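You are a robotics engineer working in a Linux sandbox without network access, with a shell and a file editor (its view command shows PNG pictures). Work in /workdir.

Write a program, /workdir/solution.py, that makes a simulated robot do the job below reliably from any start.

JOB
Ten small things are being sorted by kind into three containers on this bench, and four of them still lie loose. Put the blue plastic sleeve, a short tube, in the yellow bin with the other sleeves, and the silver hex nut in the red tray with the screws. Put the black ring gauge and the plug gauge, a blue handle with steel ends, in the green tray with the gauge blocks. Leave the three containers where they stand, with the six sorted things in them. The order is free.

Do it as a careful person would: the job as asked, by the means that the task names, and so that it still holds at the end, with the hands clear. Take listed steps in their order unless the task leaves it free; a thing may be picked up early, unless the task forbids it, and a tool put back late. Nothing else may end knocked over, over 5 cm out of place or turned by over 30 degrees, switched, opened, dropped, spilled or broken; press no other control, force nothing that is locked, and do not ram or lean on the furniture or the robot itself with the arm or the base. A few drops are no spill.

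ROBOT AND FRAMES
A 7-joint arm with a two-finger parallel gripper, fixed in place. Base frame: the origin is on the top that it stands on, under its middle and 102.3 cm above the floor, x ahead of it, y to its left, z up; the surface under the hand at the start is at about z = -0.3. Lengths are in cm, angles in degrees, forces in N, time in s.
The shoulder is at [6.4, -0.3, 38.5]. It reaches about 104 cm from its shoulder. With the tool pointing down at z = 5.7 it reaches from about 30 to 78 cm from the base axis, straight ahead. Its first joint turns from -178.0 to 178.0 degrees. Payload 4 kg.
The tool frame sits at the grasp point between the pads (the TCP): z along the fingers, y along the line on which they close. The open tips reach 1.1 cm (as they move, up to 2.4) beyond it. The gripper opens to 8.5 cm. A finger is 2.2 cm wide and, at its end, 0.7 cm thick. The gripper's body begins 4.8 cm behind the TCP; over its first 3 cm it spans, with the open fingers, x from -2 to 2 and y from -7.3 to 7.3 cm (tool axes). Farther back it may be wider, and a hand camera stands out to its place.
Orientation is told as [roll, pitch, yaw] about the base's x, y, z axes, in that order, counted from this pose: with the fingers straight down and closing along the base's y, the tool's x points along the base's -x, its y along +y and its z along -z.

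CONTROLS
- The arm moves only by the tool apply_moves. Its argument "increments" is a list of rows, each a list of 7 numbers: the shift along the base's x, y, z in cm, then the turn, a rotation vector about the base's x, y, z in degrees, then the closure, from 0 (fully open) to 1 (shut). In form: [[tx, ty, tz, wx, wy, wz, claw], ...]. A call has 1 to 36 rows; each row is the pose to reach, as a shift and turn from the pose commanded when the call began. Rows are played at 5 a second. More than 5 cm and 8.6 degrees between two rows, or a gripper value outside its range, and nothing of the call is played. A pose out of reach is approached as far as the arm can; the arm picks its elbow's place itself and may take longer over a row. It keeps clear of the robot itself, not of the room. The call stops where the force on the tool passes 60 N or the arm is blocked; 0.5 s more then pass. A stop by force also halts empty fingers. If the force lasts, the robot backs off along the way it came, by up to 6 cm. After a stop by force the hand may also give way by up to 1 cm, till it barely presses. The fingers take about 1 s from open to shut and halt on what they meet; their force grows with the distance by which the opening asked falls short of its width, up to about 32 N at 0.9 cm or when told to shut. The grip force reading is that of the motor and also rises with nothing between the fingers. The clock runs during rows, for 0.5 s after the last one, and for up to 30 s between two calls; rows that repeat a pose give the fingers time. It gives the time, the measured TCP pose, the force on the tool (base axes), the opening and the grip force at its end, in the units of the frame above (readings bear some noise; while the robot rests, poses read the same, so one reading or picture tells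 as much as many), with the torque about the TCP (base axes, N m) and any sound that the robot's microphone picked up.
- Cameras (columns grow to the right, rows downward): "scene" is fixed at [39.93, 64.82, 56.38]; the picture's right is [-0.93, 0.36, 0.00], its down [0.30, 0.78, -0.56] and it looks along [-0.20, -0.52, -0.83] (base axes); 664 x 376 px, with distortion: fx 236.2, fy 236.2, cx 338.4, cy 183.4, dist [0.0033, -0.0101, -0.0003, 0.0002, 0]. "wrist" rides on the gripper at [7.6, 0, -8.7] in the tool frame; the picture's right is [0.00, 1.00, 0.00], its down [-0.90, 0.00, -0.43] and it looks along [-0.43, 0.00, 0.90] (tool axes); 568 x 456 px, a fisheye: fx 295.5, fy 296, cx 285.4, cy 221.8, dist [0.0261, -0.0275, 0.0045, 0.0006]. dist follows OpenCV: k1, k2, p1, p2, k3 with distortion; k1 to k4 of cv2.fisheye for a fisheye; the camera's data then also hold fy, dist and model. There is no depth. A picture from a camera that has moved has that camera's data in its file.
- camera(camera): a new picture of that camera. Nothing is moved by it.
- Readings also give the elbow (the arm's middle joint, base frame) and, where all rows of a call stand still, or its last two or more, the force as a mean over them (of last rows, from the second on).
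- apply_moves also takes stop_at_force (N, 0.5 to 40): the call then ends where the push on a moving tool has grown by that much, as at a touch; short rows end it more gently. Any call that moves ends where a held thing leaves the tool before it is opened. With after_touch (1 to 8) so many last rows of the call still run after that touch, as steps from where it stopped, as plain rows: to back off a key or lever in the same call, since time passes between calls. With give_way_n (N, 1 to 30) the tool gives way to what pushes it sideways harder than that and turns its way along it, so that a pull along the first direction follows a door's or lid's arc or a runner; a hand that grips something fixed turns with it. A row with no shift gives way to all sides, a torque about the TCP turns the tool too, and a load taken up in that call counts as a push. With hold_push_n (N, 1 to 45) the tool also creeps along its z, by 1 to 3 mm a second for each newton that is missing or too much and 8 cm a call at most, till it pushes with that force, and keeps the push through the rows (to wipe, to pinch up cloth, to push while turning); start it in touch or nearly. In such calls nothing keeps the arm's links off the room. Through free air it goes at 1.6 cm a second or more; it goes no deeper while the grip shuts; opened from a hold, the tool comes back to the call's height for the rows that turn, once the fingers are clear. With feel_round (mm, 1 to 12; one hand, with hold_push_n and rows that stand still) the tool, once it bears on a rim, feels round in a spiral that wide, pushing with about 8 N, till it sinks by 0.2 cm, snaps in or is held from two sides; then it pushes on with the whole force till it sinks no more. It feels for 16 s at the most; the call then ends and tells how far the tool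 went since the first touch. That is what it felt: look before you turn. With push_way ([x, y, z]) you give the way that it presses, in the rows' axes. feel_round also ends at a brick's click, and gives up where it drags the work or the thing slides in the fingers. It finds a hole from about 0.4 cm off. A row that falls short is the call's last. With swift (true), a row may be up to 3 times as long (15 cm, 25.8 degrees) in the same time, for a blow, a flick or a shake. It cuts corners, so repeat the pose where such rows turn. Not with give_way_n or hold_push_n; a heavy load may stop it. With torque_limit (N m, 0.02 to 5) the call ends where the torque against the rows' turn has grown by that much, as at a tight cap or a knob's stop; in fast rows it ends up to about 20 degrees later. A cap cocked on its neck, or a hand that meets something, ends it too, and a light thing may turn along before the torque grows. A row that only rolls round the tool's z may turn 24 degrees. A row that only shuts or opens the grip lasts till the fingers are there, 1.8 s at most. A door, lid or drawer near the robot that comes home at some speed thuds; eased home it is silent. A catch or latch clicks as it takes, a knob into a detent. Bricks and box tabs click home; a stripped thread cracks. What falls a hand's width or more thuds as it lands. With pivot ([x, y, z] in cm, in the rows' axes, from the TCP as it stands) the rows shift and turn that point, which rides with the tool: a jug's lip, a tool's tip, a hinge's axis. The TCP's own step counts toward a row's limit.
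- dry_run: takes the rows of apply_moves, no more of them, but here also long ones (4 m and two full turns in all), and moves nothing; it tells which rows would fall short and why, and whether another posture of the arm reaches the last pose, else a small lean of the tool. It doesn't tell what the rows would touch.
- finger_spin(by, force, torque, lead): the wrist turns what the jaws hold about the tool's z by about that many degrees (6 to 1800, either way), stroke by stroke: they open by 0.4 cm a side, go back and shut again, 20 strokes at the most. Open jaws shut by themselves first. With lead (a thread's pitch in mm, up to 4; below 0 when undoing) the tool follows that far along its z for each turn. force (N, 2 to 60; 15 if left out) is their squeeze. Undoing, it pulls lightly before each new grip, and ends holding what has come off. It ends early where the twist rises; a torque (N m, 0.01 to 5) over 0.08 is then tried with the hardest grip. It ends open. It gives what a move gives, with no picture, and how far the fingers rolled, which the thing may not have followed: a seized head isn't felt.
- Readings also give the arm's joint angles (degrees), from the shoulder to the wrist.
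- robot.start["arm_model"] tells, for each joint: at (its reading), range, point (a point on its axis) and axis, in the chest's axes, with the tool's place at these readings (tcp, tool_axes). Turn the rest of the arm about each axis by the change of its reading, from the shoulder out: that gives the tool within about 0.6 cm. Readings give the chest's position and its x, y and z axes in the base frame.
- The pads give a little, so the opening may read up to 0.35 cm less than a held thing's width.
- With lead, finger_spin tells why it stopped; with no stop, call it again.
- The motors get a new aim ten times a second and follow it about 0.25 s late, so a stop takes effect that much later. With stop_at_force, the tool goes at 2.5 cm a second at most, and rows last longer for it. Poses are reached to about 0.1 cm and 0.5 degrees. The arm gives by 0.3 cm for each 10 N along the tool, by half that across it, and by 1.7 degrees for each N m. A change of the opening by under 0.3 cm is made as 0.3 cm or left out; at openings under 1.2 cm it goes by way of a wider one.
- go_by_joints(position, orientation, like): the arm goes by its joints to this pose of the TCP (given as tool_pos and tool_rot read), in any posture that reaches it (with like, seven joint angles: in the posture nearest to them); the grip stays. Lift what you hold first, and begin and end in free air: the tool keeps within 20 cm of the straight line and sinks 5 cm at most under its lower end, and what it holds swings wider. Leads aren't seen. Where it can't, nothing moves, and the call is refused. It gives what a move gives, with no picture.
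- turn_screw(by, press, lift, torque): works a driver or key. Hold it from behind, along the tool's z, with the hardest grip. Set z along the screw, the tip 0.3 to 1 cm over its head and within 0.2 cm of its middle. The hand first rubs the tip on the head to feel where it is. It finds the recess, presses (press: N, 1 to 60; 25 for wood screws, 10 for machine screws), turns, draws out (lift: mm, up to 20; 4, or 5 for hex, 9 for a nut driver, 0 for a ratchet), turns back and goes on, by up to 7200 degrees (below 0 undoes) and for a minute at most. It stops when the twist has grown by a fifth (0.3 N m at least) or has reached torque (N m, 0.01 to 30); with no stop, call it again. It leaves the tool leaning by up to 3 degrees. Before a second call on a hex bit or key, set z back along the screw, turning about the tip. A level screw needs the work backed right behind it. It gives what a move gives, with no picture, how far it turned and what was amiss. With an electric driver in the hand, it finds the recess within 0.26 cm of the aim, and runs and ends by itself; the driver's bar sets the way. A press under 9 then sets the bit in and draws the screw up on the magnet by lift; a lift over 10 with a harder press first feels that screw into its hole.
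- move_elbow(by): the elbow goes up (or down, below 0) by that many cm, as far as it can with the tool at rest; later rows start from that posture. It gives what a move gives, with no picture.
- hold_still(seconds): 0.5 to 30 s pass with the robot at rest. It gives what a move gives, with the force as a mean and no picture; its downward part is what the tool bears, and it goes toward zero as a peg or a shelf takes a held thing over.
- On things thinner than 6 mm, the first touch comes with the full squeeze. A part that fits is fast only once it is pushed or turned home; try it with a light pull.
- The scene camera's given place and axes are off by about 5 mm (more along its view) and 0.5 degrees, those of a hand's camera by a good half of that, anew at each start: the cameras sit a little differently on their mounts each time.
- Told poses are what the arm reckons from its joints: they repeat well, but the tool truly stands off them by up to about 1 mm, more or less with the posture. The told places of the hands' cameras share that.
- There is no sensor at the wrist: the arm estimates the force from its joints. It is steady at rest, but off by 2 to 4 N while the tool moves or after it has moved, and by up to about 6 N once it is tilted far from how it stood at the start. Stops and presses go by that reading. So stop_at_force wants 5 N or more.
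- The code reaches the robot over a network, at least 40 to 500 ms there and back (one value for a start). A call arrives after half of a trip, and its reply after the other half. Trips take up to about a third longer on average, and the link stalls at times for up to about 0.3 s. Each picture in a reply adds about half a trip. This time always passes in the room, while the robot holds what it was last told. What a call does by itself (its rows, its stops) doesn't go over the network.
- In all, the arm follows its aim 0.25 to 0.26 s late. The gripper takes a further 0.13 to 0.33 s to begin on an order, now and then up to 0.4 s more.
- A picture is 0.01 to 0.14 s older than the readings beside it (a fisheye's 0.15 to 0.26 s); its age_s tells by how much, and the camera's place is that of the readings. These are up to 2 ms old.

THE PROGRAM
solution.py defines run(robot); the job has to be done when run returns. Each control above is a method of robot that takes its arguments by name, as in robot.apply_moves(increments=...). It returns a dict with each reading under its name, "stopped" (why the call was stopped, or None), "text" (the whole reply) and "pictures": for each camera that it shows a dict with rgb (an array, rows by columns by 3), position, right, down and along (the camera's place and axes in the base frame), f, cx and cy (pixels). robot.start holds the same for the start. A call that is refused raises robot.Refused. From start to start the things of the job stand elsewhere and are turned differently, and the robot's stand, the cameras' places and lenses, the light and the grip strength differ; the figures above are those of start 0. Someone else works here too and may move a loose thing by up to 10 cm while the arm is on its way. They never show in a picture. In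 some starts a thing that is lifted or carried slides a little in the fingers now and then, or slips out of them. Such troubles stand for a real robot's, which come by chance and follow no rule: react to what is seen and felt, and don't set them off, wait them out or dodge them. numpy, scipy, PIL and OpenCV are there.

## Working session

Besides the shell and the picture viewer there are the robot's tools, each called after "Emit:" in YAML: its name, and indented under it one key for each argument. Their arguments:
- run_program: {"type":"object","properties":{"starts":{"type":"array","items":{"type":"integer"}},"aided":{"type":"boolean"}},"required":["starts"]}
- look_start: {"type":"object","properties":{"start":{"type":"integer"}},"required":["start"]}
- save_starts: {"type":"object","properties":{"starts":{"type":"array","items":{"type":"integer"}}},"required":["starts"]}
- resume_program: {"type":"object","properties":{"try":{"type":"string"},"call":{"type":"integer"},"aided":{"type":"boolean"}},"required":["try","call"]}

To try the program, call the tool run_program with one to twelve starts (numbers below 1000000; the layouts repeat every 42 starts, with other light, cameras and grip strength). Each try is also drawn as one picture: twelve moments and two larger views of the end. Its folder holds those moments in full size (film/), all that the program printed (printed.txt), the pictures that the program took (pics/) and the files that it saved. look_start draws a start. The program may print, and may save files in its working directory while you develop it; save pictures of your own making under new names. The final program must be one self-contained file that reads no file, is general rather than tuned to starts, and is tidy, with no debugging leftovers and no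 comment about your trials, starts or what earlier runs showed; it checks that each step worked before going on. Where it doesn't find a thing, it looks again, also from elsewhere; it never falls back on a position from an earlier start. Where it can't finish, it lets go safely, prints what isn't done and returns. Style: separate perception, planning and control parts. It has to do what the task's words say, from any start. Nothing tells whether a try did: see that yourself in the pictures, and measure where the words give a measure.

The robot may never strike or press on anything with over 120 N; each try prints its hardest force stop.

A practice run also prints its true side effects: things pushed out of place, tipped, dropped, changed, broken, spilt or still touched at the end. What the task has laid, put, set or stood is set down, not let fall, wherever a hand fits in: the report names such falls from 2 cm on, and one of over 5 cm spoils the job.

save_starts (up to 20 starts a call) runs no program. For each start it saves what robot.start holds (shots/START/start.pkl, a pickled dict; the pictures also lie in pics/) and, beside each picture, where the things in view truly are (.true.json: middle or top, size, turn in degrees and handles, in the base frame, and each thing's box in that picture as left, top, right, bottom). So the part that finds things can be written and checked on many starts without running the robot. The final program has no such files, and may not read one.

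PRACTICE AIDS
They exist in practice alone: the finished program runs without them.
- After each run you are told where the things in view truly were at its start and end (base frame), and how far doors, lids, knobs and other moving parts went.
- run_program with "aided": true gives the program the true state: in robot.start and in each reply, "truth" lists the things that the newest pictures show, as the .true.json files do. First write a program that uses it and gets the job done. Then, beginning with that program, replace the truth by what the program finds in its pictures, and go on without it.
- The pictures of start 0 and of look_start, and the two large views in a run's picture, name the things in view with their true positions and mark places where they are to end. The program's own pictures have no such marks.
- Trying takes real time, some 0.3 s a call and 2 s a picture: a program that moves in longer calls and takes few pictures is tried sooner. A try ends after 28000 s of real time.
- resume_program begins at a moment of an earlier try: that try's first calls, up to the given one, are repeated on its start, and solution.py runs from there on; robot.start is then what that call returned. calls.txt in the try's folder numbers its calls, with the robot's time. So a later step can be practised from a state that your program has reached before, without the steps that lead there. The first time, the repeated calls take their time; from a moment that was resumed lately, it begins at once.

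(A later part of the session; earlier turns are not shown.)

View /workdir/runs/034_start16826/film.png

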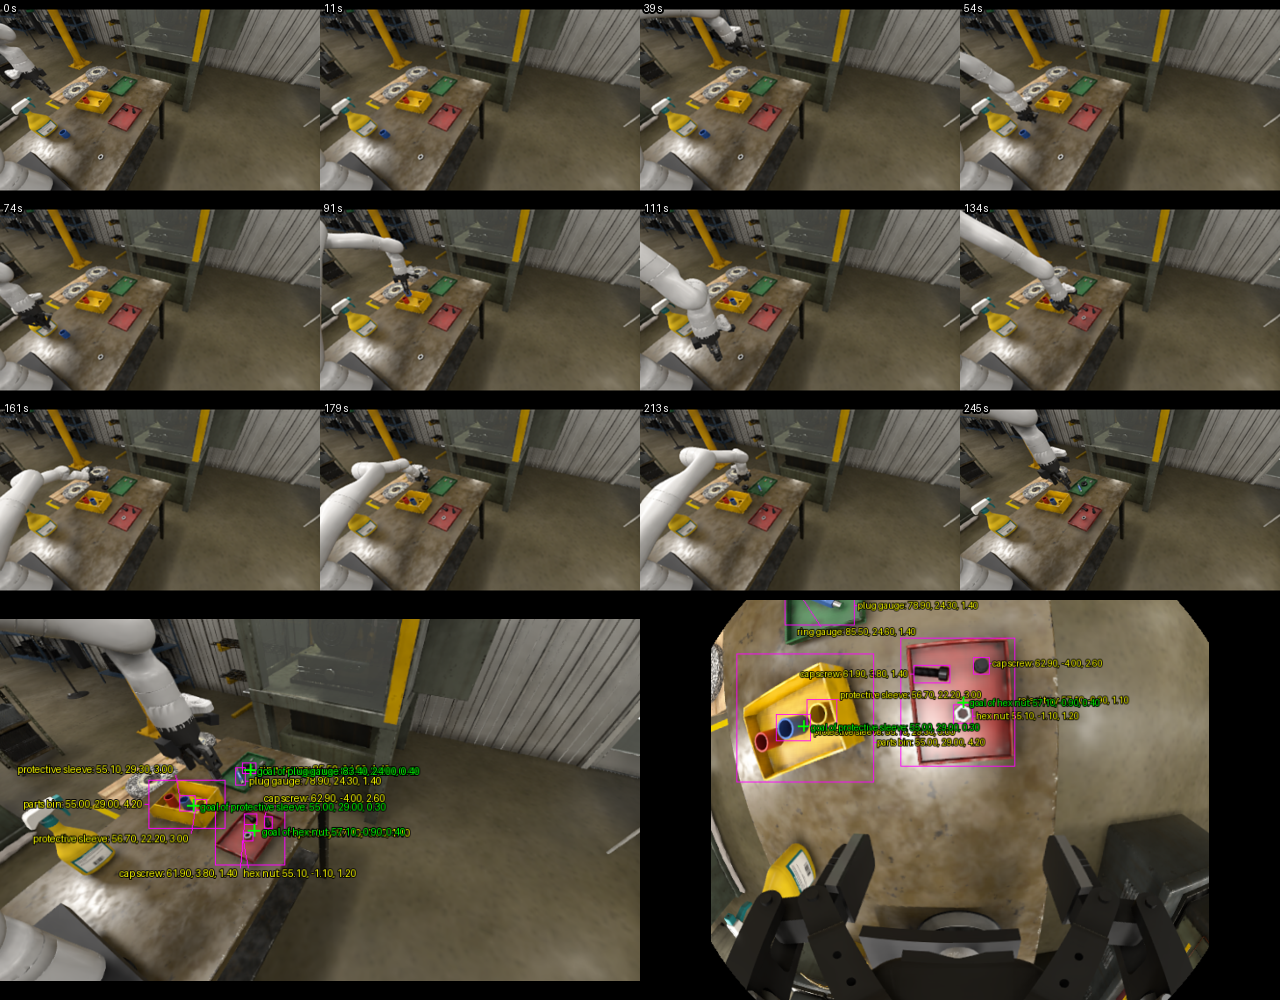

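View /workdir/runs/034_start16826/film/08_161s.png

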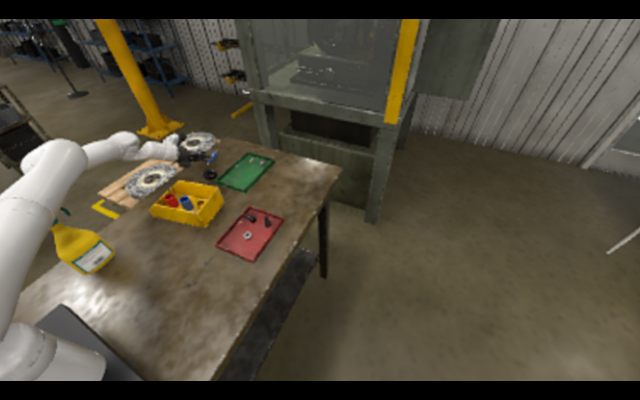

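```bash
cd /workdir/dev && cat p2_planning.py
```

```text
# =============================================================================
# Planning
# =============================================================================

DOWN = np.diag([1.0, -1.0, -1.0])  # fingers down, the hand camera toward +x
SAFE_HEIGHT = 34.0  # a TCP this high clears all that stands on the bench


def tightness(clearance, wanted, least):
    """The cost of having less than the wanted clearance; endless below the least."""
    return np.where(clearance < least, np.inf, np.maximum(1 - clearance / wanted, 0) ** 2)


def cheapest(known_cost, further_cost, batch=150):
    """The index and cost of the best candidate; further_cost is asked only while it can matter."""
    order = np.argsort(known_cost)
    order = order[np.isfinite(known_cost[order])]
    best, best_cost = None, np.inf
    for first in range(0, len(order), batch):
        some = order[first:first + batch]
        if known_cost[some[0]] >= best_cost:
            break
        cost = known_cost[some] + further_cost(some)
        if cost.min() < best_cost:
            best, best_cost = some[cost.argmin()], cost.min()
    return best, best_cost


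class Kinematics:
    """The arm as shoulder, elbow and wrist, with the elbow at its highest."""

    NEAREST_WRIST = 25.0
    MOST_SPIN = 150 * DEG
    SWEEP = (-150 * DEG, 120 * DEG)  # the bearings between the first joint's limit and the stand's post
    ELBOW_SWAY = 6.0  # how far the elbow is let drift from its highest place

    def __init__(self, start):
        model = start["arm_model"]
        points = np.array(model["point"])
        self.shoulder = np.array(start["chest position"]) + [*points[0, :2], points[1, 2]]
        self.upper_arm = np.linalg.norm(points[3] - points[1])
        self.forearm = np.linalg.norm(points[5] - points[3])
        self.hand = np.linalg.norm(np.array(model["tcp"]) - points[5])

    def bearing(self, positions):
        offset = positions - self.shoulder
        return np.arctan2(offset[..., 1], offset[..., 0])

    def within_sweep(self, positions):
        bearing = self.bearing(positions)
        return (self.SWEEP[0] < bearing) & (bearing < self.SWEEP[1])

    def arc(self, first, last):
        """States that lead from one to another round the arm's column."""
        states = np.linspace(first, last, 9)
        ends = states[[0, -1], :3]
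        radii = np.linspace(*np.linalg.norm((ends - self.shoulder)[:, :2], axis=1), len(states))
        outward = turn("z", np.linspace(*self.bearing(ends), len(states)))[:, :, 0]
        states[1:-1, :2] = (self.shoulder + outward * np.maximum(radii, self.NEAREST_WRIST + 12)[:, None])[1:-1, :2]
        return states

    def wrist(self, positions, axes):
        return positions - self.hand * axes[..., 2]

    def elbow(self, wrist):
        span = np.linalg.norm(wrist - self.shoulder, axis=-1, keepdims=True)
        line = (wrist - self.shoulder) / span
        over = UP - line * line[..., 2:]
        over /= np.linalg.norm(over, axis=-1, keepdims=True) + 1e-9
        cos = (self.upper_arm ** 2 + span ** 2 - self.forearm ** 2) / (2 * self.upper_arm * span)
        cos = np.clip(cos, -1, 1)
        return self.shoulder + self.upper_arm * (cos * line + np.sqrt(1 - cos ** 2) * over)

    def link_points(self, positions, axes):
        """Points along the outer upper arm and the forearm, with the elbow swayed to either side."""
        wrist = self.wrist(positions, axes)
        sway = turn("z", self.bearing(wrist))[:, :, 1] * self.ELBOW_SWAY
        points = []
        for elbow in self.elbow(wrist) + np.multiply.outer([-1, 1], sway):
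            points += [self.shoulder + share * (elbow - self.shoulder) for share in np.linspace(0.55, 0.9, 4)]
            points += [elbow + share * (wrist - elbow) for share in np.linspace(0, 1, 8)]
        return np.stack(points, axis=1)

    def to_states(self, positions, axes):
        """Poses as position, lean (two angles) and spin, counted in the arm's own upright plane."""
        local = turn("z", -self.bearing(positions)) @ axes
        hinge = np.cross(-UP, local[..., 2])
        sine = np.linalg.norm(hinge, axis=-1, keepdims=True)
        lean = hinge / (sine + 1e-9) * np.arctan2(sine, -local[..., 2:, 2])
        spun = DOWN @ Rotation.from_rotvec(-lean).as_matrix() @ local
        spin = np.arctan2(spun[..., 1, :1], spun[..., 0, :1])
        return np.concatenate([positions, lean[..., :2], spin], axis=-1)

    def to_poses(self, states):
        positions = states[..., :3]
        lean = Rotation.from_rotvec(states[..., 3:] * [1, 1, 0]).as_matrix()
        return Pose(positions, turn("z", self.bearing(positions)) @ lean @ DOWN @ turn("z", states[..., 5]))

    def spare_reach(self, positions, axes):
        """By how much the wrist stays within the outer and the inner limit of its reach."""
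        offset = self.wrist(positions, axes) - self.shoulder
        outer = self.upper_arm + self.forearm - np.linalg.norm(offset, axis=-1)
        return outer, np.linalg.norm(offset[..., :2], axis=-1) - self.NEAREST_WRIST

    def wrist_angles(self, positions, axes):
        """How far the forearm rolls, the wrist bends, in all and downward, and the hand rolls."""
        wrist = self.wrist(positions, axes)
        forearm, hinge = (wrist - self.elbow(wrist)) / self.forearm, -turn("z", self.bearing(wrist))[..., 1]
        local = np.stack([np.cross(hinge, forearm), hinge, forearm], axis=-2) @ axes
        forearm_roll = np.arctan2(local[..., 1, 2], local[..., 0, 2])
        hand_roll = np.arctan2(local[..., 2, 1], -local[..., 2, 0]) + forearm_roll - wrap(forearm_roll, np.pi)
        bend, droop = np.arccos(np.clip(local[..., 2, 2], -1, 1)), np.arctan2(-local[..., 0, 2], local[..., 2, 2])
        return wrap(forearm_roll, np.pi), bend, droop, np.abs(wrap(hand_roll))

    def strain(self, positions, axes):
        """The cost of poses near the arm's limits; endless beyond them."""
        outer, inner = self.spare_reach(positions, axes)
        forearm_roll, bend, droop, hand_roll = self.wrist_angles(positions, axes)
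        spin = np.abs(self.to_states(positions, axes)[..., 5])
        cost = tightness(outer, 2.5, 0.2) + 0.5 * tightness(inner, 2.5, 0.3)
        cost += 0.6 * (np.maximum(spin, hand_roll) / self.MOST_SPIN) ** 3 + 0.15 * forearm_roll ** 2
        cost += 2 * tightness(np.pi - hand_roll, 40 * DEG, 0)
        cost += np.clip(1 - droop / (20 * DEG), 0, 1.3) ** 2  # passing a straight wrist makes the elbow swing
        swept = self.within_sweep(positions) & self.within_sweep(self.wrist(positions, axes))
        return np.where(swept & (spin <= self.MOST_SPIN) & (bend <= 108 * DEG), cost, np.inf)


@dataclass
class Grasp:
    part: Part           # the part as it lies once the fingers have shut on it
    pose: Pose           # where the fingers shut
    way_out: np.ndarray  # the line on which the hand comes and goes
    width: float         # of the part between the pads
    opening: float       # on the way in
    tip_height: float    # of the tips over what the part rests on
    firm: bool           # whether it is good for carrying, not just for sliding
    cost: float

    def pose_at(self, opening):
        """The grasp's pose, drawn back as far as wider fingers need to keep off the floor."""
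        position, axes = self.pose
        sunk = self.part.foot[2] + self.tip_height - (position[2] - tip_drop(axes, opening))
        return self.raised(max(sunk, 0))

    def raised(self, height):
        return Pose(self.pose.position + self.way_out * height / self.way_out[2], self.pose.axes)

    def shifted(self, by):
        return replace(self, part=replace(self.part, foot=self.part.foot + by),
                       pose=Pose(self.pose.position + by, self.pose.axes))

    def load(self):
        """The held part as spheres in the tool frame."""
        spheres = self.part.spheres()
        spheres[:, :3] = (spheres[:, :3] - self.pose.position) @ self.pose.axes
        return spheres


# Many grasps of one part, a row for each.
GraspTable = namedtuple("GraspTable", "foot yaw position axes slant way_out width span tip_height by_flats firm cost")


@dataclass
class Placement:
    part: Part      # the part as it will lie
    pose: Pose      # where the fingers open
    rise: float     # how far over that pose the way down begins
    opening: float  # on the way out
    cost: float

    def hover(self):
        return Pose(self.pose.position + UP * self.rise, self.pose.axes)


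class Planner:
    """Chooses views, grasps, placements and paths among the things of a scene."""

    APPROACH = 5.0      # the height from which the hand comes down on a part
    LIFT = 3.0          # the height to which it first takes the part up
    LINK_RADIUS = 6.0
    LAST_GAP = 0.4      # the play around a part before the fingers grip it
    RELEASE_GAP = 1.1   # the play with which they leave it
    # With the hand this far out and no farther to the left, even a wide swing of the elbow misses the stand's post.
    FREE_RADIUS, FREE_BEARING = 55.0, 60 * DEG

    def __init__(self, kinematics, scene, camera_mount):
        self.kinematics = kinematics
        self.scene = scene
        self.camera_mount = camera_mount

    def gaps(self, positions, axes, opening, ignore=None, load=None):
        """The gaps that the hand, its load and the arm leave: a row for each obstacle, a column for each pose."""
        solids = STAND + self.scene.solids(ignore)
        body = body_spheres(opening)
        spheres = np.vstack([body, finger_spheres(opening)] + ([] if load is None else [load]))
        points = place_points(spheres, positions, axes)
        gaps = [(distances - spheres[:, 3]).min(axis=1) for distances in distances_to_each(solids, points)]
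        tall, links = [solid for solid in solids if solid.top > 6], self.kinematics.link_points(positions, axes)
        gaps += [distances.min(axis=1) - self.LINK_RADIUS for distances in distances_to_each(tall, links)]
        # The bench's height is better known than any outline, so a gap to it counts double.
        over_bench = (points[:, :len(body), 2] - body[:, 3]).min(axis=1) - self.scene.bench_z
        return np.array(gaps + [2 * over_bench])

    def clearance(self, positions, axes, opening, ignore=None, load=None):
        return self.gaps(positions, axes, opening, ignore, load).min(axis=0)

    # ---- views ----

    def view(self, target, distance, lowest, unlike=(), best_slant=0.0):
        """A pose from which the hand camera looks down on a point, on another line than earlier cameras did."""
        slant, side, spin, aim, farther = combinations(
            np.arange(0, 61, 10) * DEG, np.arange(0, 360, 45) * DEG, np.arange(-90, 91, 30) * DEG,
            np.array([-5, 5, 15, 25]) * DEG, [0, 4, 8, 14, 22])
        ray = (turn("z", side) @ turn("y", -slant) @ turn("z", -side)) @ DOWN @ turn("z", spin)
        axes = turn("z", self.kinematics.bearing(target)) @ ray @ turn("y", aim)
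        sight = ray[:, :, 2] @ turn("z", self.kinematics.bearing(target)).T
        cameras = target - sight * (distance + farther)[:, None]
        positions = cameras - axes @ self.camera_mount
        cost = (self.kinematics.strain(positions, axes) + ((slant - best_slant) / (30 * DEG)) ** 2 + farther / 12
                + 0.3 * np.abs(spin) + np.abs(aim - 12 * DEG))
        for camera in unlike:
            earlier_sight = (target - camera) / np.linalg.norm(target - camera)
            cost += 4 * tightness(np.linalg.norm(sight - earlier_sight, axis=1), 0.4, 0)
        cost[positions[:, 2] < lowest] = np.inf
        screens = STAND + self.scene.clutter + [wall for box in self.scene.containers.values() for wall in box.walls()]

        def further_cost(some):
            blocked = sight_blocked(cameras[some, None], np.tile(target + 2 * AROUND, (len(some), 1, 1)), screens, 1.0)
            gap = self.clearance(positions[some], axes[some], FULL_OPENING)
            return 2 * blocked.sum(axis=1) + 4 * tightness(gap, 5.0, 2.5)

        best, _ = cheapest(cost, further_cost)
        return None if best is None else Pose(positions[best], axes[best])

    def survey_target(self, hand, looks):
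        """The next point to look at from high up and the best slant for it; no point once all is seen."""
        scene = self.scene
        work = [thing.foot for thing in (*scene.containers.values(), *scene.parts.values())]
        wanted = [(container.foot, 0.0) for container in scene.containers.values()]
        wanted += [(seen.part.foot, 0.0) for seen in scene.best_sightings.values() if seen.pixel_size > 0.175]
        for solid in scene.clutter:
            middle = np.array([solid.x, solid.y, 8.0])
            if any(np.linalg.norm(middle - place) < 25 for place in work):
                wanted.append((middle, 35 * DEG))
        wanted = [one for one in wanted if all(np.linalg.norm(one[0] - aim) > 5 for aim, _ in looks)]
        if wanted:
            return min(wanted, key=lambda one: np.linalg.norm(one[0] - hand))
        return self.search_spot(None, looks) if len(work) < len(CONTAINERS) + len(PARTS) else None, 0.0

    def search_spot(self, last_place, looks):
        """The likeliest patch of the bench that earlier looks (aim, picture or None) haven't shown."""
        grid = level_grid(UP * (self.scene.bench_z + 1), WORK_RADIUS, WORK_RADIUS, 3.0)
        spots = grid.reshape(-1, 3)
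        beyond = np.maximum(self.scene.beyond_known_bench(spots), 0)
        chance = np.exp(-beyond / 8 - (0 if last_place is None else np.linalg.norm(spots - last_place, axis=1) / 20))
        chance *= (beyond < 35) & (distance_to_solids(STAND + self.scene.solids(), spots) > 1.5)
        chance *= self.kinematics.within_sweep(spots)
        for aim, picture in looks:
            some = np.flatnonzero(chance)
            done = np.linalg.norm(spots[some] - aim, axis=1) < 9
            if picture:
                done |= self.scene.in_plain_view(picture, spots[some]) & (picture.pixel_size(spots[some]) < Scene.SHARP)
            chance[some[done]] *= 0.01
        patches = ndimage.gaussian_filter(chance.reshape(grid.shape[:2]), 3).ravel() * chance
        return spots[patches.argmax()]

    # ---- grasps ----

    @staticmethod
    def grasp_options(part):
        """Columns of heading, pitch, roll, twist, shift and rise.

        The hand pitches about the line on which it closes and rolls about the level line across
        that. A lying part may be met at a twist, which the shutting fingers take out, and at a
        shift from its middle. One that leans on a rim may be taken higher up, to clear the rim.
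        """
        pitches = np.arange(-80, 81, 10 if part.perch else 5)
        if not part.lying:
            angles, shifts = (np.arange(0, 360, 10), pitches, [-10, 0, 10], [0]), [0]
        elif part.name == "plug gauge":
            angles = ([0, 180], pitches, np.arange(-30, 31, 10), np.arange(-35, 36, 7))
            shifts = [-2.4, -1.0, 0, 1.0, 2.4]
        else:
            angles, shifts = ([0, 90, 180, 270], pitches, [-20, -10, 0, 10, 20], [-20, -10, 0, 10, 20]), [0]
< truncated lines 285-363 >
    def centre_pads(part, spots, rolled, axes, heights):
        """TCP positions at given heights that centre the pads' overlap with the part on its spots."""
        positions = spots + rolled[:, :, 2] * ((heights - spots[:, 2]) / rolled[:, 2, 2])[:, None]
        tip = tip_reach(part.kind.diameter)
        pad = np.column_stack(combinations(np.linspace(-1, 1, 7) * PAD_HALF_WIDTH, [0],
                                           np.linspace(tip - PAD_LENGTH, tip, 12)))
        points = place_points(pad, positions, axes)
        overlap = points[..., 2] < part.foot[2] + part.height
        along = np.einsum("npk,nk->np", points - spots[:, None], rolled[:, :, 0])
        middle = (along * overlap).sum(axis=1) / np.maximum(overlap.sum(axis=1), 1)
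        return positions - rolled[:, :, 0] * middle[:, None]

    def next_part(self, names):
        """The first of the named parts, unless one that lies close by it is easier to take."""
        parts = self.scene.parts
        if names[0] not in parts:
            return names[0]
        place = parts[names[0]].foot
        close = [name for name in names if name in parts and np.linalg.norm(parts[name].foot - place) < 11]
        return min(close, key=lambda name: next((grasp.cost for grasp in self.grasps(parts[name])), np.inf))

    # ---- placements ----

    @staticmethod
    def ways_to_rest(grasp):
        """Yields a grasp as it is and, for a part that has fallen over, turned to stand it up; with costs."""
        part, (position, axes) = grasp.part, grasp.pose
        fallen = part.lying and part.name != "plug gauge"
        yield grasp, 3.0 * fallen
        if fallen and grasp.width == part.kind.diameter:
            for sense in (-1, 1):
                tumble = Rotation.from_rotvec(turn("z", part.yaw)[:, 1] * sense * np.pi / 2).as_matrix()
                upright = replace(part, lying=False)
                pose = Pose(upright.middle + tumble @ (position - part.middle), tumble @ axes)
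                sunk = part.foot[2] + 0.1 + tip_drop(pose.axes, grasp.width) - pose.position[2]
                if pose.axes[2, 2] < -0.5 and sunk < 0.9:
                    yield replace(grasp, part=upright, pose=Pose(pose.position + UP * max(sunk, 0), pose.axes)), 0.0

    def placement(self, grasp, container):
        """The best way to set a grasped part down on a free patch of a container's floor, or None."""
        kind, part = container.kind, grasp.part
        x, y, swing = combinations(np.arange(-10, 11), np.arange(-6, 7), np.arange(0, 360, 10) * DEG)
        feet = container.to_base(np.column_stack([x, y, np.full(len(x), kind.floor)]))
        positions, axes = self.carried_to(grasp, feet, swing)
        load = grasp.load()
        points = place_points(load, positions, axes)
        to_walls = (container.depth_inside(points) - load[:, 3]).min(axis=1)
        others = container.contents + self.scene.part_solids(part.name)
        to_others = (distance_to_solids(others, points) - load[:, 3]).min(axis=1)
        cost = (self.kinematics.strain(positions, axes) + 4 * tightness(to_walls, 2.0, 0.4)
                + 5 * tightness(to_others, 2.5, 0.3))
        cost += 0.3 * (12 - np.hypot(x, y)) if self.scene.more_to_come(part) else 0.02 * np.hypot(x, y)
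        opening = min(grasp.width + self.RELEASE_GAP, FULL_OPENING)
        rise = kind.height - kind.floor + 2.0
        shifts = np.outer(np.linspace(0, 1, 4) ** 1.5 * rise, UP)
        best, total = cheapest(cost, lambda some: 6 * tightness(np.minimum.reduce(
            [self.clearance(positions[some] + shift, axes[some], opening, part.name) for shift in shifts]), 2.0, 0.1))
        if best is None:
            return None
        return Placement(replace(part, foot=feet[best], yaw=part.yaw + swing[best]),
                         Pose(positions[best], axes[best]), rise, opening, total)

    @staticmethod
    def carried_to(grasp, feet, swing):
        """The hand's poses with its part on other spots, swung about the upright."""
        swung = turn("z", swing)
        return Pose(feet + swung @ (grasp.pose.position - grasp.part.foot), swung @ grasp.pose.axes)

    def transfer(self, part, container, failed=()):
        """The grasp and the placement that are best together, or None."""
        best, best_cost = None, np.inf
        for grasp in itertools.islice(self.grasps(part, failed), 24):
            if grasp.cost + 0.5 > best_cost:
                break
            for resting, extra in self.ways_to_rest(grasp):
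                placement = self.placement(resting, container) if grasp.cost + extra < best_cost else None
                if placement and grasp.cost + extra + placement.cost < best_cost:
                    best, best_cost = (grasp, placement), grasp.cost + extra + placement.cost
        return best

    def relocation(self, part, failed=()):
        """A grasp and a placement that slide an awkward part to where it is easier to take, or None."""
        distance, way, swing = combinations([0, 2, 4, 6, 9, 12], np.arange(0, 360, 20) * DEG,
                                            np.arange(-60, 61, 15) * DEG)
        moves = turn("z", way)[:, :, 0] * distance[:, None]
        ease = self.awkwardness(part, part.foot + moves, swing)
        gain = self.awkwardness(part, part.foot[None], np.zeros(1))[0] - ease
        ease += distance / 30 + np.abs(swing) / 4
        ease[(gain < 0.3) | (self.scene.beyond_known_bench(part.foot + moves) > 2)] = np.inf
        best, best_cost = None, np.inf
        for grasp in itertools.islice(self.grasps(part, failed, firm_only=False), 8):
            load = grasp.load()
            least = min(self.clearance(*self.carried_to(grasp, part.foot[None], np.zeros(1)),
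                                       grasp.width, part.name, load)[0] - 0.1, 0.5)

            def sweep_cost(some):
                on_the_way = [self.carried_to(grasp, part.foot + share * moves[some], share * swing[some])
                              for share in np.linspace(0.125, 1, 8)]
                return np.maximum.reduce([
                    self.kinematics.strain(*poses)
                    + 3 * tightness(self.clearance(*poses, grasp.width, part.name, load), 1.5, least)
                    for poses in on_the_way])

            index, cost = cheapest(ease, sweep_cost, batch=60)
            if grasp.cost + cost < best_cost:
                foot, best_cost = part.foot + moves[index], grasp.cost + cost
                best = grasp, Placement(replace(part, foot=foot, yaw=grasp.part.yaw + swing[index]),
                                        self.carried_to(grasp, foot, swing[index]), self.LIFT,
                                        grasp.width + self.LAST_GAP, cost)
        return best

    def awkwardness(self, part, feet, swing):
        """How hard a part would be to take on other spots, for lack of reach or of room."""
        offset = (feet - self.kinematics.shoulder)[:, :2]
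        distance = np.linalg.norm(offset, axis=1)
        crosswise = np.abs(np.sin(part.yaw + swing - self.kinematics.bearing(feet))) * part.lying
        handy = self.kinematics.upper_arm + self.kinematics.forearm + (0 if part.name == "sleeve" else 10)
        room = distance_to_solids(STAND + self.scene.solids(part.name), feet[:, None] + np.outer([1, 6, 12], UP))
        return (np.maximum(distance + 12 * crosswise - handy, 0) / 3 + np.maximum(22 - distance, 0) / 5
                + 3 * tightness(room - part.radius, np.array([4, 8, 9]), -np.inf).sum(axis=1))

    def bare_spot(self, earlier):
        """A pose for touching the bench with shut fingers, well away from all things and earlier spots."""
        spots = level_grid(UP * self.scene.bench_z, WORK_RADIUS, WORK_RADIUS, 2.0).reshape(-1, 3)
        spots = spots[self.scene.beyond_known_bench(spots) < -3]
        room = distance_to_solids(STAND + self.scene.blocks(), spots)
        for spot in earlier:
            room = np.minimum(room, np.linalg.norm((spots - spot)[:, :2], axis=1) / 2)
        positions, axes = self.kinematics.to_poses(np.column_stack([spots + UP * tip_reach(0), np.zeros_like(spots)]))
        best, _ = cheapest(self.kinematics.strain(positions, axes) + 3 * tightness(room, 7.0, 2.5),
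                           lambda some: tightness(self.clearance(positions[some], axes[some], 0), 5.0, 1.0))
        return None if best is None else Pose(positions[best], axes[best])

    # ---- paths ----

    def way_to_free_air(self, pose):
        """Poses that take the hand up, outward and away from the stand's post.

        Beside the post the arm stretches as it rises, as a plain lift would press the elbow against the post's head.
        """
        first, shoulder = self.kinematics.to_states(*pose), self.kinematics.shoulder
        bearing, radius = self.kinematics.bearing(pose.position), np.linalg.norm((pose.position - shoulder)[:2])
        excess = max(bearing - self.FREE_BEARING, 0)
        bearings = bearing - np.minimum(np.arange(5, 126, 15) * DEG, excess)
        radii = np.full(len(bearings), self.FREE_RADIUS)
        radii[0] = np.interp(excess, [0, 20 * DEG], [radius, self.FREE_RADIUS])
        places = shoulder + turn("z", bearings)[:, :, 0] * radii[:, None]
        corners = np.array([first, *([x, y, SAFE_HEIGHT + 4, *first[3:]] for x, y, _ in places)])
        return self.kinematics.to_poses(self.in_steps(corners))

    def way_back(self, pose, opening):
        """A pose a little up or back from another, whichever leaves more room."""
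        positions = pose.position + np.linspace(UP, -pose.axes[:, 2], 4) * 4.0
        axes = np.repeat(pose.axes[None], len(positions), axis=0)
        room = np.minimum(self.clearance(positions, axes, opening), 2.0)
        spare = np.minimum(*self.kinematics.spare_reach(positions, axes))
        return Pose(positions[(room + np.minimum(spare, 0)).argmax()], pose.axes)

    def outstretched_pose(self):
        """A pose high over the containers with the hand nearly in line with the forearm."""
        bearing = self.kinematics.bearing(np.mean([solid[:2] + (0,) for solid in self.scene.solids()], axis=0))
        position = self.kinematics.shoulder + turn("z", bearing) @ [76.0, 0.0, 8.0]
        return self.kinematics.to_poses(np.array([*position, 0.0, -55 * DEG, 0.0]))

    def path(self, start, goal, opening, held=None):
        """Poses in small steps that lead clear of everything, or None."""
        first, last = self.kinematics.to_states(*start), self.kinematics.to_states(*goal)
        ignore, load = (held.part.name, held.load()) if held else (None, None)
        routes = list(self.routes(first, last))

        def gaps_at(positions, axes):
            gaps = self.gaps(positions, axes, opening, ignore, load)
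            if not held:
                return gaps
            over_bench = place_points(load, positions, axes)[..., 2] - load[:, 3] - self.scene.bench_z
            return np.vstack([gaps, over_bench.min(axis=1)])

        end_gaps = gaps_at(*self.kinematics.to_poses(np.array([first, last])))
        # Where the robot seems to stand deep in an obstacle already, the model is too coarse to rule routes out.
        binding = end_gaps[:, 0] > -2.0

        def hazard(corners):
            positions, axes = self.kinematics.to_poses(self.in_steps(corners))
            spare = np.minimum(*self.kinematics.spare_reach(positions, axes))
            if spare.min() < min(0.1, spare[0] - 0.01):
                return np.inf
            # Near its ends, a route need not keep farther from an obstacle than the ends do.
            from_ends = np.linalg.norm(positions[:, None] - positions[[0, -1]], axis=2)
            wanted = np.minimum((end_gaps[:, None] + 0.15 * from_ends).min(axis=2), 2.0 if held else 3.0)
            gaps = gaps_at(positions, axes)
            if np.any((gaps < np.minimum(wanted - 0.3, 0.4))[binding]):
                return np.inf
            lacking = np.maximum(wanted - gaps, 0).max(axis=1)
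            return 80 * lacking @ lacking + (self.exposure(positions, held.part) if held else 0)

        effort = np.array([self.effort(corners, held) for corners in routes])
        best, _ = cheapest(effort, lambda some: np.array([hazard(routes[index]) for index in some]), batch=1)
        return None if best is None else self.kinematics.to_poses(self.in_steps(routes[best]))

    def straight_path(self, start, goal):
        ends = np.array([self.kinematics.to_states(*start), self.kinematics.to_states(*goal)])
        return self.kinematics.to_poses(self.in_steps(ends))

    def routes(self, first, last):
        """Yields the corner states of routes: straight, or up, across and down, also by an arc or a detour."""
        def at(state, height):
            return np.array([*state[:2], height, *state[3:]])

        yield np.array([first, last])
        across = np.cross(UP, last[:3] - first[:3])
        across /= np.linalg.norm(across) + 1e-9
        lowest = max(first[2], last[2])
        heights = lowest + np.array([0, 1.5, 4, 8, 14, 22, 33])
        for height in heights[heights < max(lowest, SAFE_HEIGHT) + 12]:
            yield np.array([first, at(first, height), at(last, height), last])
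            yield np.array([first, *self.kinematics.arc(at(first, height), at(last, height)), last])
            for aside, share, turned in itertools.product((0, -7, 7, -15, 15, -25, 25), (0.2, 0.45, 0.65, 0.8),
                                                          (0, 0.5, 1)):
                via = first + np.repeat([share, turned], 3) * (last - first)
                via[:3] += aside * across
                for rise_from in (at(first, height), at(via, first[2])):
                    yield np.array([first, rise_from, at(via, height), at(last, height), last])

    @staticmethod
    def step_counts(corners):
        legs = np.diff(corners, axis=0)
        return np.maximum(np.linalg.norm(legs[:, :3], axis=1) / 1.4, np.linalg.norm(legs[:, 3:], axis=1) / (3.5 * DEG))

    def in_steps(self, corners):
        legs = [np.linspace(a, b, int(np.ceil(count)) + 1)[1:]
                for a, b, count in zip(corners, corners[1:], self.step_counts(corners))]
        return np.vstack([corners[0], *legs])

    def effort(self, corners, held):
        """A route's length; with a part in hand, weighted by how far the part could fall."""
        heights = (corners[1:, 2] + corners[:-1, 2]) / 2 - corners[:, 2].min()
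        return self.step_counts(corners) @ (1 + heights * (0.4 if held else 0))

    def exposure(self, positions, part):
        """The cost of carrying a part over the wrong containers or past the bench's edge."""
        cost = 3.0 * np.sum(self.scene.beyond_known_bench(positions) > 2)
        for container in self.scene.containers.values():
            if container.name != part.kind.home:
                cost += 0.5 * container.kind.height * np.sum(container.depth_inside(positions) > -2)
        return cost
```

```bash
cd /workdir/dev && cat p3_control.py
```

```text
# =============================================================================
# Control
# =============================================================================

ZERO_AXES = np.diag([-1.0, 1.0, -1.0])  # the tool's axes at roll, pitch and yaw 0


class StepFailed(Exception):
    """A step didn't do what it should; the message says how."""


class Arm:
    """Moves the robot and keeps its latest readings."""

    MOST_ROWS = 36
    TOUCH_FORCE = 7.0
    SQUEEZE = 1.4  # how far under a part's width the fingers are asked to shut

    def __init__(self, robot, kinematics):
        self.robot = robot
        self.kinematics = kinematics
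        self.reading = robot.start
        self.opening = FULL_OPENING  # as last asked

    @property
    def pose(self):
        turned = Rotation.from_euler("xyz", self.reading["tool_rot"], degrees=True).as_matrix()
        return Pose(np.array(self.reading["tool_pos"], float), turned @ ZERO_AXES)

    @property
    def width(self):
        return self.reading["width"]

    @property
    def holds_something(self):
        return self.width > self.opening + 0.4 and self.reading["finger_force"] > 5

    @property
    def wrist_flipped(self):
        return abs(self.reading["joint angles"][4]) > 110 and self.reading["joint angles"][5] < 0

    def spheres(self):
        """The arm and the hand as they stand, as rows of x, y, z and radius."""
        position, axes = self.pose
        hand = hand_spheres(self.width)
        hand[:, :3] = position + hand[:, :3] @ axes.T
        joints = np.array([self.kinematics.shoulder, self.reading["elbow"], self.kinematics.wrist(position, axes)])
        links = np.linspace(joints[:-1], joints[1:], 10).reshape(-1, 3)
        return np.vstack([hand, np.column_stack([links, np.full(len(links), Planner.LINK_RADIUS)])])

    def command(self, control, **arguments):
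        try:
            self.reading = control(**arguments)
        except self.robot.Refused as refusal:
            raise StepFailed(f"a move was refused: {refusal}") from refusal

    def play(self, steps, **options):
        """Runs (pose, opening) steps, one a row. Returns why they were stopped, or None."""
        for first in range(0, len(steps), self.MOST_ROWS):
            origin = self.pose
            rows = []
            for pose, self.opening in steps[first:first + self.MOST_ROWS]:
                turned = Rotation.from_matrix(pose.axes @ origin.axes.T).as_rotvec(degrees=True)
                closure = np.clip(1 - self.opening / FULL_OPENING, 0, 1)
                rows.append([float(value) for value in (*(pose.position - origin.position), *turned, closure)])
            self.command(self.robot.apply_moves, increments=rows, **options)
            dbg_move(self, rows, steps[first:first + self.MOST_ROWS], options)  #DBG
            stopped = self.reading["stopped"]
            if stopped:
                if "blocked" in stopped:
                    self.raise_elbow(tolerance=1.0)
                return stopped
        return None

    def follow(self, path, stride):
        """Runs along finely spaced poses, a stride a row, and more slowly at corners and ends."""
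        for positions, axes in self.stretches(path):
            moves = np.diff(positions, axis=0)
            slow = [0, len(moves)] + [k + 1 for k in range(len(moves) - 1)
                                      if np.linalg.norm(moves[k + 1] - moves[k]) > 0.6]
            steps, last = [], 0
            for k in range(1, len(positions)):
                ahead = min(k + 1, len(moves))
                if (min(abs(k - corner) for corner in slow) <= 1
                        or np.linalg.norm(positions[ahead] - positions[last]) > stride
                        or angle_between(axes[ahead], axes[last]) > 8 * DEG):
                    steps.append((Pose(positions[k], axes[k]), self.opening))
                    last = k
            stopped = self.play(steps)
            if stopped:
                raise StepFailed(f"the move was stopped: {stopped}")
            position, reached = self.pose
            if np.linalg.norm(position - positions[-1]) > 1.0 or angle_between(reached, axes[-1]) > 5 * DEG:
                raise StepFailed("the arm fell short of its aim")
            self.raise_elbow()

    def stretches(self, path):
        """Cuts a path wherever, low over the bench, the hand has turned enough to make the elbow drift."""
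        positions, axes = path
        turns = np.linalg.norm(np.diff(self.kinematics.to_states(positions, axes)[:, [3, 5]], axis=0), axis=1)
        drift = np.cumsum(turns * (self.kinematics.wrist(positions, axes)[1:, 2] < SAFE_HEIGHT + 8))
        cuts = [0, *(np.flatnonzero(np.diff(drift // (30 * DEG))[:-3]) + 1), len(turns)]
        return [Pose(positions[first:last + 1], axes[first:last + 1]) for first, last in zip(cuts, cuts[1:])]

    def slide(self, goal, stride, guarded=False):
        """A short straight move; a guarded one ends at a touch. Returns why it stopped, or None."""
        start = self.pose.position
        count = max(int(np.ceil(np.linalg.norm(goal.position - start) / stride)), 1)
        steps = [(Pose(position, goal.axes), self.opening)
                 for position in np.linspace(start, goal.position, count + 1)[1:]]
        return self.play(steps, **({"stop_at_force": self.TOUCH_FORCE} if guarded else {}))

    def shift(self, by, stride, guarded=False):
        return self.slide(Pose(self.pose.position + by, self.pose.axes), stride, guarded)

    def set_opening(self, opening):
        if abs(opening - self.opening) > 0.05:
            self.play([(self.pose, opening)] * 2)

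    def grip(self, grasp):
        """Shuts the fingers in stages, with the hand following so that their tips keep their height."""
        steps, pose = [], grasp.pose_at(grasp.opening)
        for opening in np.linspace(grasp.opening, grasp.width + Planner.LAST_GAP, 4)[1:]:
            following = grasp.pose_at(opening)
            if np.linalg.norm(following.position - pose.position) > 0.03:
                steps += [(pose, opening), (following, opening), (following, opening)]
                pose = following
        self.play(steps + [(pose, grasp.width - self.SQUEEZE)] * 3)

    def raise_elbow(self, tolerance=Kinematics.ELBOW_SWAY + 1):
        """Brings a drifted elbow back up to where the planner takes it to be."""
        highest = self.kinematics.elbow(self.kinematics.wrist(*self.pose))
        if np.linalg.norm(highest - self.reading["elbow"]) > tolerance:
            before = self.reading["elbow"]  #DBG
            self.command(self.robot.move_elbow, by=float(highest[2] - self.reading["elbow"][2] + 5))
            log('   elbow', highest.round(1), before, self.reading['elbow'], self.reading['t'], self.reading['joint angles'], self.reading['tool_pos'])  #DBG

    def unwind(self):
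        """Rolls the hand on the spot till its last joint is about in the middle of its range."""
        position, axes = self.pose
        rolls = np.linspace(0, self.reading["joint angles"][6] * DEG, 13)[1:]
        stopped = self.play([(Pose(position, axes @ turn("z", roll)), self.opening) for roll in rolls])
        if stopped:
            raise StepFailed(f"the move was stopped: {stopped}")
        self.raise_elbow()

    def unflip_wrist(self):
        """Takes the plain posture again; the hand has to be in free air, nearly in line with the forearm."""
        like = list(self.reading["joint angles"])
        like[4:] = 0.0, -like[5], 0.0
        self.command(self.robot.go_by_joints, position=list(self.reading["tool_pos"]),
                     orientation=list(self.reading["tool_rot"]), like=like)
        log('   unflip', self.reading['joint angles'])  #DBG


class Cameras:
    """Takes pictures, with the hand camera's place corrected."""

    def __init__(self, robot, arm):
        self.robot, self.arm = robot, arm
        first = Picture(robot.start["pictures"]["wrist"], arm.spheres())
        self.error = hand_camera_error(first, arm.pose, arm.width)
        self.mount = (first.position - arm.pose.position) @ arm.pose.axes + self.error

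    def take(self, camera):
        reply = self.robot.camera(camera=camera)
        dbg_picture(self.arm, camera, reply)  #DBG
        data = dict(reply["pictures"][camera])
        if camera == "wrist":
            data["position"] = data["position"] + self.arm.pose.axes @ self.error
        return Picture(data, self.arm.spheres())
```

```bash
cd /workdir/dev && cat p4_job.py; cat build.sh
```

```text
# =============================================================================
# The job
# =============================================================================

class OutOfMeans(StepFailed):
    """A step failed in a way that trying again at once won't mend."""


class Job:
    HIGH_VIEW = 44.0   # the camera's distance for a look around
    CLOSE_VIEW = 24.0  # and for measuring a part
    ROUNDS = 3
    ATTEMPTS = 7
    MOST_LOOKS = 12

    def __init__(self, robot):
        self.kinematics = Kinematics(robot.start)
        self.arm = Arm(robot, self.kinematics)
        self.cameras = Cameras(robot, self.arm)
        self.scene = Scene()
        self.planner = Planner(self.kinematics, self.scene, self.cameras.mount)
        self.held = None          # the grasp with which the hand has a part
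        self.failed_grasps = {name: [] for name in PARTS}
        self.doubted = set()      # the parts that have failed the last check before a grasp
        self.undone = list(PARTS)
        DBG['job'] = self  #DBG

    def run(self):
        self.arm.follow(self.planner.way_to_free_air(self.arm.pose), 3.0)
        self.arm.unwind()
        self.survey()
        self.feel_bench()
        dbg_scene(self.scene)  #DBG
        for _ in range(self.ROUNDS):
            waiting = list(self.undone)
            while waiting:
                name = self.planner.next_part(waiting)
                waiting.remove(name)
                self.sort(name)
            self.inspect()
            if not self.undone:
                return

    # ---- looking ----

    def look(self, target, close=False, unlike=(), slant=0.0):
        distance, lowest = (self.CLOSE_VIEW, self.scene.bench_z + 10) if close else (self.HIGH_VIEW, SAFE_HEIGHT)
        pose = self.planner.view(target, distance, lowest, unlike, slant)
        if pose is None:
            raise StepFailed("there is no view of the place")
        self.go(pose)
        if self.arm.wrist_flipped:
            self.mend_posture()
            self.go(pose)
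        self.arm.set_opening(FULL_OPENING)
        DBG['tag'] = 'near' if close else 'high'  #DBG
        return self.cameras.take("wrist")

    def try_look(self, target, **how):
        """A picture of a place, or None where the hand can't bring the camera there."""
        try:
            return self.look(target, **how)
        except StepFailed as trouble:
            print(f"Looking around: {trouble}.")
            log('FAILED look', target.round(1), trouble)  #DBG
            self.let_go()
            return None

    def survey(self):
        """Looks over the bench from a safe height, till all things have been seen from nearby."""
        looks = []
        for camera in ("scene", "wrist"):
            self.scene.add_to_survey(self.cameras.take(camera))
        for _ in range(self.MOST_LOOKS + 4):
            target, slant = self.planner.survey_target(self.arm.pose.position, looks)
            if target is None:
                break
            log('SURVEY', target.round(1), slant)  #DBG
            picture = self.try_look(target, slant=slant)
            looks.append((target, picture))
            if picture:
                self.scene.add_to_survey(picture)
        missing = [name for name in CONTAINERS if name not in self.scene.containers]
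        if missing:
            raise OutOfMeans(f"not found: the {' and the '.join(missing)}")

    def feel_bench(self):
        """Finds the bench's height by touching bare spots till two of them agree."""
        self.arm.set_opening(0)
        spots, heights = [], []
        for _ in range(self.ATTEMPTS):
            spot = self.planner.bare_spot(spots)
            if spot is None:
                break
            spots.append(spot.position)
            try:
                height = self.touch(spot)
            except StepFailed as trouble:
                print(f"Feeling for the bench: {trouble}.")
                self.let_go()
                continue
            agreeing = [earlier for earlier in heights if abs(earlier - height) < 0.3]
            if agreeing:
                self.scene.close_survey(np.mean([*agreeing, height]))
                return
            heights.append(height)
        raise OutOfMeans("the bench wasn't felt where it should be")

    def touch(self, spot):
        """The height at which the shut fingers meet the bench, about at a pose."""
        position, axes = spot
        self.go(Pose(position + UP * 6, axes))
        touched = (self.arm.slide(Pose(position + UP * 1.5, axes), 0.5, guarded=True)
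                   or self.arm.slide(Pose(position - UP * 2.5, axes), 0.15, guarded=True))
        height = self.arm.pose.position[2] - tip_reach(0)
        log('TOUCH', position.round(1), round(height, 2), bool(touched))  #DBG
        self.arm.slide(Pose(position + UP * 6, axes), 2.0)
        if not touched:
            raise StepFailed("the fingers met nothing")
        return height

    def locate(self, name):
        """A part as a fresh, close picture shows it; where it isn't seen, looks again from elsewhere."""
        searched, cameras, last_place = [], [], None
        for _ in range(self.MOST_LOOKS):
            sighting = self.scene.best_sightings.get(name)
            if sighting is None:
                if not searched:
                    self.scene.update(self.cameras.take("scene"))
                target = self.planner.search_spot(last_place, searched)
                log('SEARCH', name, target.round(1))  #DBG
                picture = self.try_look(target, unlike=cameras)
                searched.append((target, picture))
                if picture:
                    self.scene.update(picture)
                continue
            place = sighting.part.foot
            last_place = place if last_place is None else last_place
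            close = sighting.pixel_size <= Scene.SHARP
            log('LOOK', name, place.round(1), close, round(sighting.certainty, 2))  #DBG
            try:
                picture = self.look(sighting.part.middle, close, cameras)
            finally:
                self.scene.forget(name, near=place)
            self.scene.update(picture)
            part = self.scene.parts.get(name)
            if part and close and np.linalg.norm(part.foot - place) < 4.0:
                dbg_part(part)  #DBG
                return part
            cameras.append(picture.position)
        raise OutOfMeans("it wasn't found")

    def inspect(self):
        """Looks over the containers once more and notes which parts aren't in theirs."""
        places = [container.foot for container in self.scene.containers.values()]
        for place in sorted(places, key=lambda one: np.linalg.norm(one - self.arm.pose.position)):
            picture = self.try_look(place)
            if picture:
                self.scene.update(picture)
        self.undone = self.scene.unsorted()
        log('INSPECT', self.undone)  #DBG

    # ---- moving parts ----

    def sort(self, name):
        """Works at a part till a picture shows it in its container, or the attempts run out."""
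        for _ in range(self.ATTEMPTS):
            try:
                part = self.locate(name)
                if self.scene.is_sorted(part):
                    self.undone.remove(name)
                    return
                self.move_part(part)
            except StepFailed as trouble:
                print(f"The {name}: {trouble}.")
                log('FAILED', name, trouble)  #DBG
                self.let_go()
                if isinstance(trouble, OutOfMeans):
                    return

    def move_part(self, part):
        """Carries a part to its container or, where no grasp allows that, slides it to a handier spot."""
        failed = self.failed_grasps[part.name]
        container = self.scene.containers[part.kind.home]
        transfer = self.planner.transfer(part, container, failed)
        plan = transfer or self.planner.relocation(part, failed)
        if plan is None:
            raise OutOfMeans("the hand can't get at it")
        grasp, placement = plan
        log('PLAN', part.name, DBG['g', round(grasp.cost, 6)], 'DRAG' * (not transfer), 'place', round(placement.cost, 2), placement.part.foot.round(1))  #DBG
        grasp = self.pick(part, grasp)
        if transfer:
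            if self.arm.slide(grasp.raised(Planner.LIFT), 1.0) or not self.arm.holds_something:
                raise StepFailed("it didn't come up with the hand")
            dbg_drop(self, grasp, placement, container)  #DBG
            self.go(placement.hover())
            self.set_down(placement, container)
        else:
            self.arm.follow(self.planner.straight_path(self.arm.pose, placement.pose), 1.0)
        self.arm.set_opening(placement.opening)
        self.held = None
        self.scene.expect(placement.part)
        self.arm.slide(placement.hover(), 1.5)

    def pick(self, part, grasp):
        """Comes over a part, checks that it still lies there, and grips it. Returns the grasp as made."""
        tried = self.failed_grasps[part.name]
        tried.append(grasp)
        self.arm.set_opening(grasp.opening)
        self.go(grasp.raised(Planner.APPROACH))
        DBG['tag'] = 'hover'  #DBG
        picture = self.cameras.take("wrist")
        seen = find_again(part, picture, askew=part.perch > 0 or part.name in self.doubted)
        if seen is None:
            if part.name not in self.doubted:
                tried.clear()
            self.doubted.add(part.name)
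            self.scene.expect(part)
            self.scene.update(picture)
            raise StepFailed("it no longer lies where it was seen")
        # This picture tells best where the part lies between the fingers.
        shift, closing = seen.foot - part.foot, grasp.pose.axes[:, 1] * [1, 1, 0]
        grasp = grasp.shifted((shift + closing * (shift @ closing)) / 2)
        dbg_part(replace(part, foot=part.foot + (shift + closing * (shift @ closing)) / 2))  #DBG
        goal = grasp.pose_at(grasp.opening)
        self.arm.slide(goal, 0.5, guarded=True)
        if np.linalg.norm(self.arm.pose.position - goal.position) > 0.5:
            raise StepFailed("the fingers met something on their way down")
        self.arm.grip(grasp)
        self.held = grasp
        if abs(self.arm.width - grasp.width) > 0.55:
            raise StepFailed(f"the fingers shut to {self.arm.width:.1f} cm, not to its width")
        tried.pop()
        return grasp

    def set_down(self, placement, container):
        """Lowers the held part till the container's floor bears it."""
        position, axes = placement.pose
        if not self.arm.slide(Pose(position + UP * 0.8, axes), 0.5, guarded=True):
            self.arm.slide(Pose(position - UP * 0.8, axes), 0.2, guarded=True)
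        if not self.arm.holds_something:
            raise StepFailed("it left the fingers on the way")
        log('SETDOWN', (self.arm.pose.position - position).round(2))  #DBG
        if self.arm.pose.position[2] - position[2] > min(placement.part.height + placement.part.perch - 0.3, 2.8):
            container.note_taken(placement.part.foot)
            self.arm.slide(placement.hover(), 1.5)
            raise StepFailed("it met something above the container's floor")

    def let_go(self):
        """After a failed step: sets down what is still held, opens the fingers and draws the hand back."""
        grasp = self.held
        if grasp and self.arm.holds_something and self.arm.pose.position[2] > grasp.pose.position[2] + 0.5:
            try:
                self.go(grasp.raised(Planner.LIFT))
            except StepFailed as trouble:
                print(f"Taking the {grasp.part.name} back: {trouble}.")
            if self.arm.holds_something:
                self.arm.shift(UP * (grasp.pose.position[2] - 1.0 - self.arm.pose.position[2]), 0.3, guarded=True)
        if grasp:
            self.held = None
            self.scene.expect(replace(grasp.part, foot=self.scene.resting_point(self.arm.pose.position)))
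            if self.arm.holds_something:
                self.arm.set_opening(min(self.arm.width + Planner.RELEASE_GAP, FULL_OPENING))
        if self.arm.pose.position[2] < SAFE_HEIGHT + 8:
            self.arm.slide(self.planner.way_back(self.arm.pose, self.arm.width), 1.0)

    # ---- moving the hand ----

    def go(self, goal):
        path = self.planner.path(self.arm.pose, goal, self.arm.width, self.held)
        if path is None:
            raise StepFailed("there is no clear way for the hand")
        self.arm.follow(path, 3.0 if self.held else 4.5)

    def mend_posture(self):
        self.go(self.planner.outstretched_pose())
        self.arm.unflip_wrist()


def run(robot):
    job = Job(robot)
    try:
        job.run()
    except StepFailed as trouble:
        print(f"Stopping: {trouble}.")
        with contextlib.suppress(StepFailed):
            job.let_go()
    for name in job.undone:
        print(f"Not done: the {name} isn't in the {PARTS[name].home}.")
    dbg_end()  #DBG
cd /workdir/dev
if [ "$1" = final ]; then cat p0_common.py p1_perception.py p2_planning.py p3_control.py p4_job.py | grep -v '#DBG' > ../solution.py
else cat p0_common.py dbg.py p1_perception.py p2_planning.py p3_control.py p4_job.py > ../solution.py; fi
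python -m pyflakes ../solution.py 2>/dev/null; python -c "import ast;ast.parse(open('/workdir/solution.py').read())"; wc -l ../solution.py
```

```bash
cd /workdir/dev && cat dbg.py sh.sh && sh build.sh
```

```text
DBG = {'LOG': [], 'T': {}, 'tag': 'first'}
def log(*a):
    with open('dbg.txt', 'a') as f: print(*a, file=f)
def dbg_move(arm, rows, steps, options):
    r = arm.reading
    extra = [l for l in r['text'].split('\n') if l.split(':')[0] not in ('t','mean force','tool_pos','tool_rot','ft_force','torque','width','finger_force','joint angles','elbow','chest position','chest axes',"joints allow a turn about the tool's z of")]
    log('   mv t=%.1f n=%d' % (r['t'], len(rows)), r['tool_pos'], 'err', np.round(arm.pose.position - steps[-1][0].position, 2), 'F', r['ft_force'], 'w %.2f/%.2f ff %.0f' % (r['width'], arm.opening, r['finger_force']), np.round(r['joint angles']).astype(int).tolist(), 'G' if options else '', extra or '')
def dbg_picture(arm, cam, r):
    import json
    DBG['LOG'].append(dict(tag=DBG['tag'], cam=cam, truth=r.get('truth') or [], width=arm.width, pos=arm.reading['tool_pos'], rot=arm.reading['tool_rot'], elbow=arm.reading['elbow']))
    json.dump(DBG['LOG'], open('log.json', 'w')); log('   PIC', len(DBG['LOG']) - 1, cam)
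def dbg_part(part):
    T = [t for t in DBG['LOG'][-1]['truth'] if t['name'].endswith(part.name)]
    if T:
        t = min(T, key=lambda t: np.linalg.norm(t['centre'] - part.middle)); c = t['centre'] - (part.name == 'plug gauge') * .5 * turn('z', t['yaw'] * DEG)[:, 0]
        log('ERR', part.name, (part.middle - c).round(2), round(wrap(part.yaw / DEG - t['yaw'], 180 if part.lying else 60)) * bool(part.kind.sides or part.lying), part.lying, t['tilt'], 'perch', round(part.perch, 1))
def dbg_scene(sc):
    L = lambda q: '(%.1f %.1f y%.0f %.1fx%.1f)' % (q.x, q.y, wrap(q.yaw, np.pi) / DEG, 2 * q.half_x, 2 * q.half_y)
    T = {t['name']: t for l in DBG['LOG'] for t in l['truth'] if 'centre' in t}
    log('SCENE z', round(sc.bench_z, 2), 'bottles', *map(L, sc.bottles), 'tall', *map(L, sc.tall_things), 'true', [(t['centre'], t['yaw'], t['foot_top_z'][0]) for n, t in T.items() if n == 'spray bottle'])
    for n, c in sc.containers.items(): log('SCENE', n, c.foot.round(1), round(c.yaw / DEG), *map(L, c.load))
def dbg_end():
    import time, resource
    log('END t', DBG['job'].arm.reading['t'], 'cpu', round(time.process_time()), 'pics', len(DBG['LOG']), 'MB', resource.getrusage(0).ru_maxrss // 1024)


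DBG['drop'] = []  # DROPLIST
def dbg_drop(job, grasp, placement, container):
    name = grasp.part.name
    if name not in DBG['drop']: return
    DBG['drop'].remove(name)
    pos, ax = job.planner.path(job.arm.pose, placement.hover(), job.arm.width, grasp)
    mid = place_points(((grasp.part.middle - grasp.pose.position) @ grasp.pose.axes)[None], pos, ax)[:, 0]
    want = np.random.default_rng().uniform(-1, 1) * {'plug gauge': 3, 'ring gauge': 2, 'hex nut': 1, 'sleeve': 1.5}[name] - .3
    k = max(int(np.argmax(container.depth_inside(mid) > want - .7)), 1)
    job.arm.follow(Pose(pos[:k + 1], ax[:k + 1]), 3.0)
    log('FAILED TESTDROP', name, container.depth_inside(mid[k]).round(1))
    job.arm.set_opening(min(grasp.width + 2, 8.5))
    raise StepFailed('test drop')


# usage: sh sh.sh RUN FROM TO
grep -v -E "match|saw|  box" ../runs/$1/dbg.txt | sed -n "/$2/,/$3/p" | sed -E 's/err \[[^]]*\] //; s/the commanded pose is now the measured one//; s/the force on the tool changed by as much as was asked/touch/' | cut -c1-170
1972 ../solution.py
```

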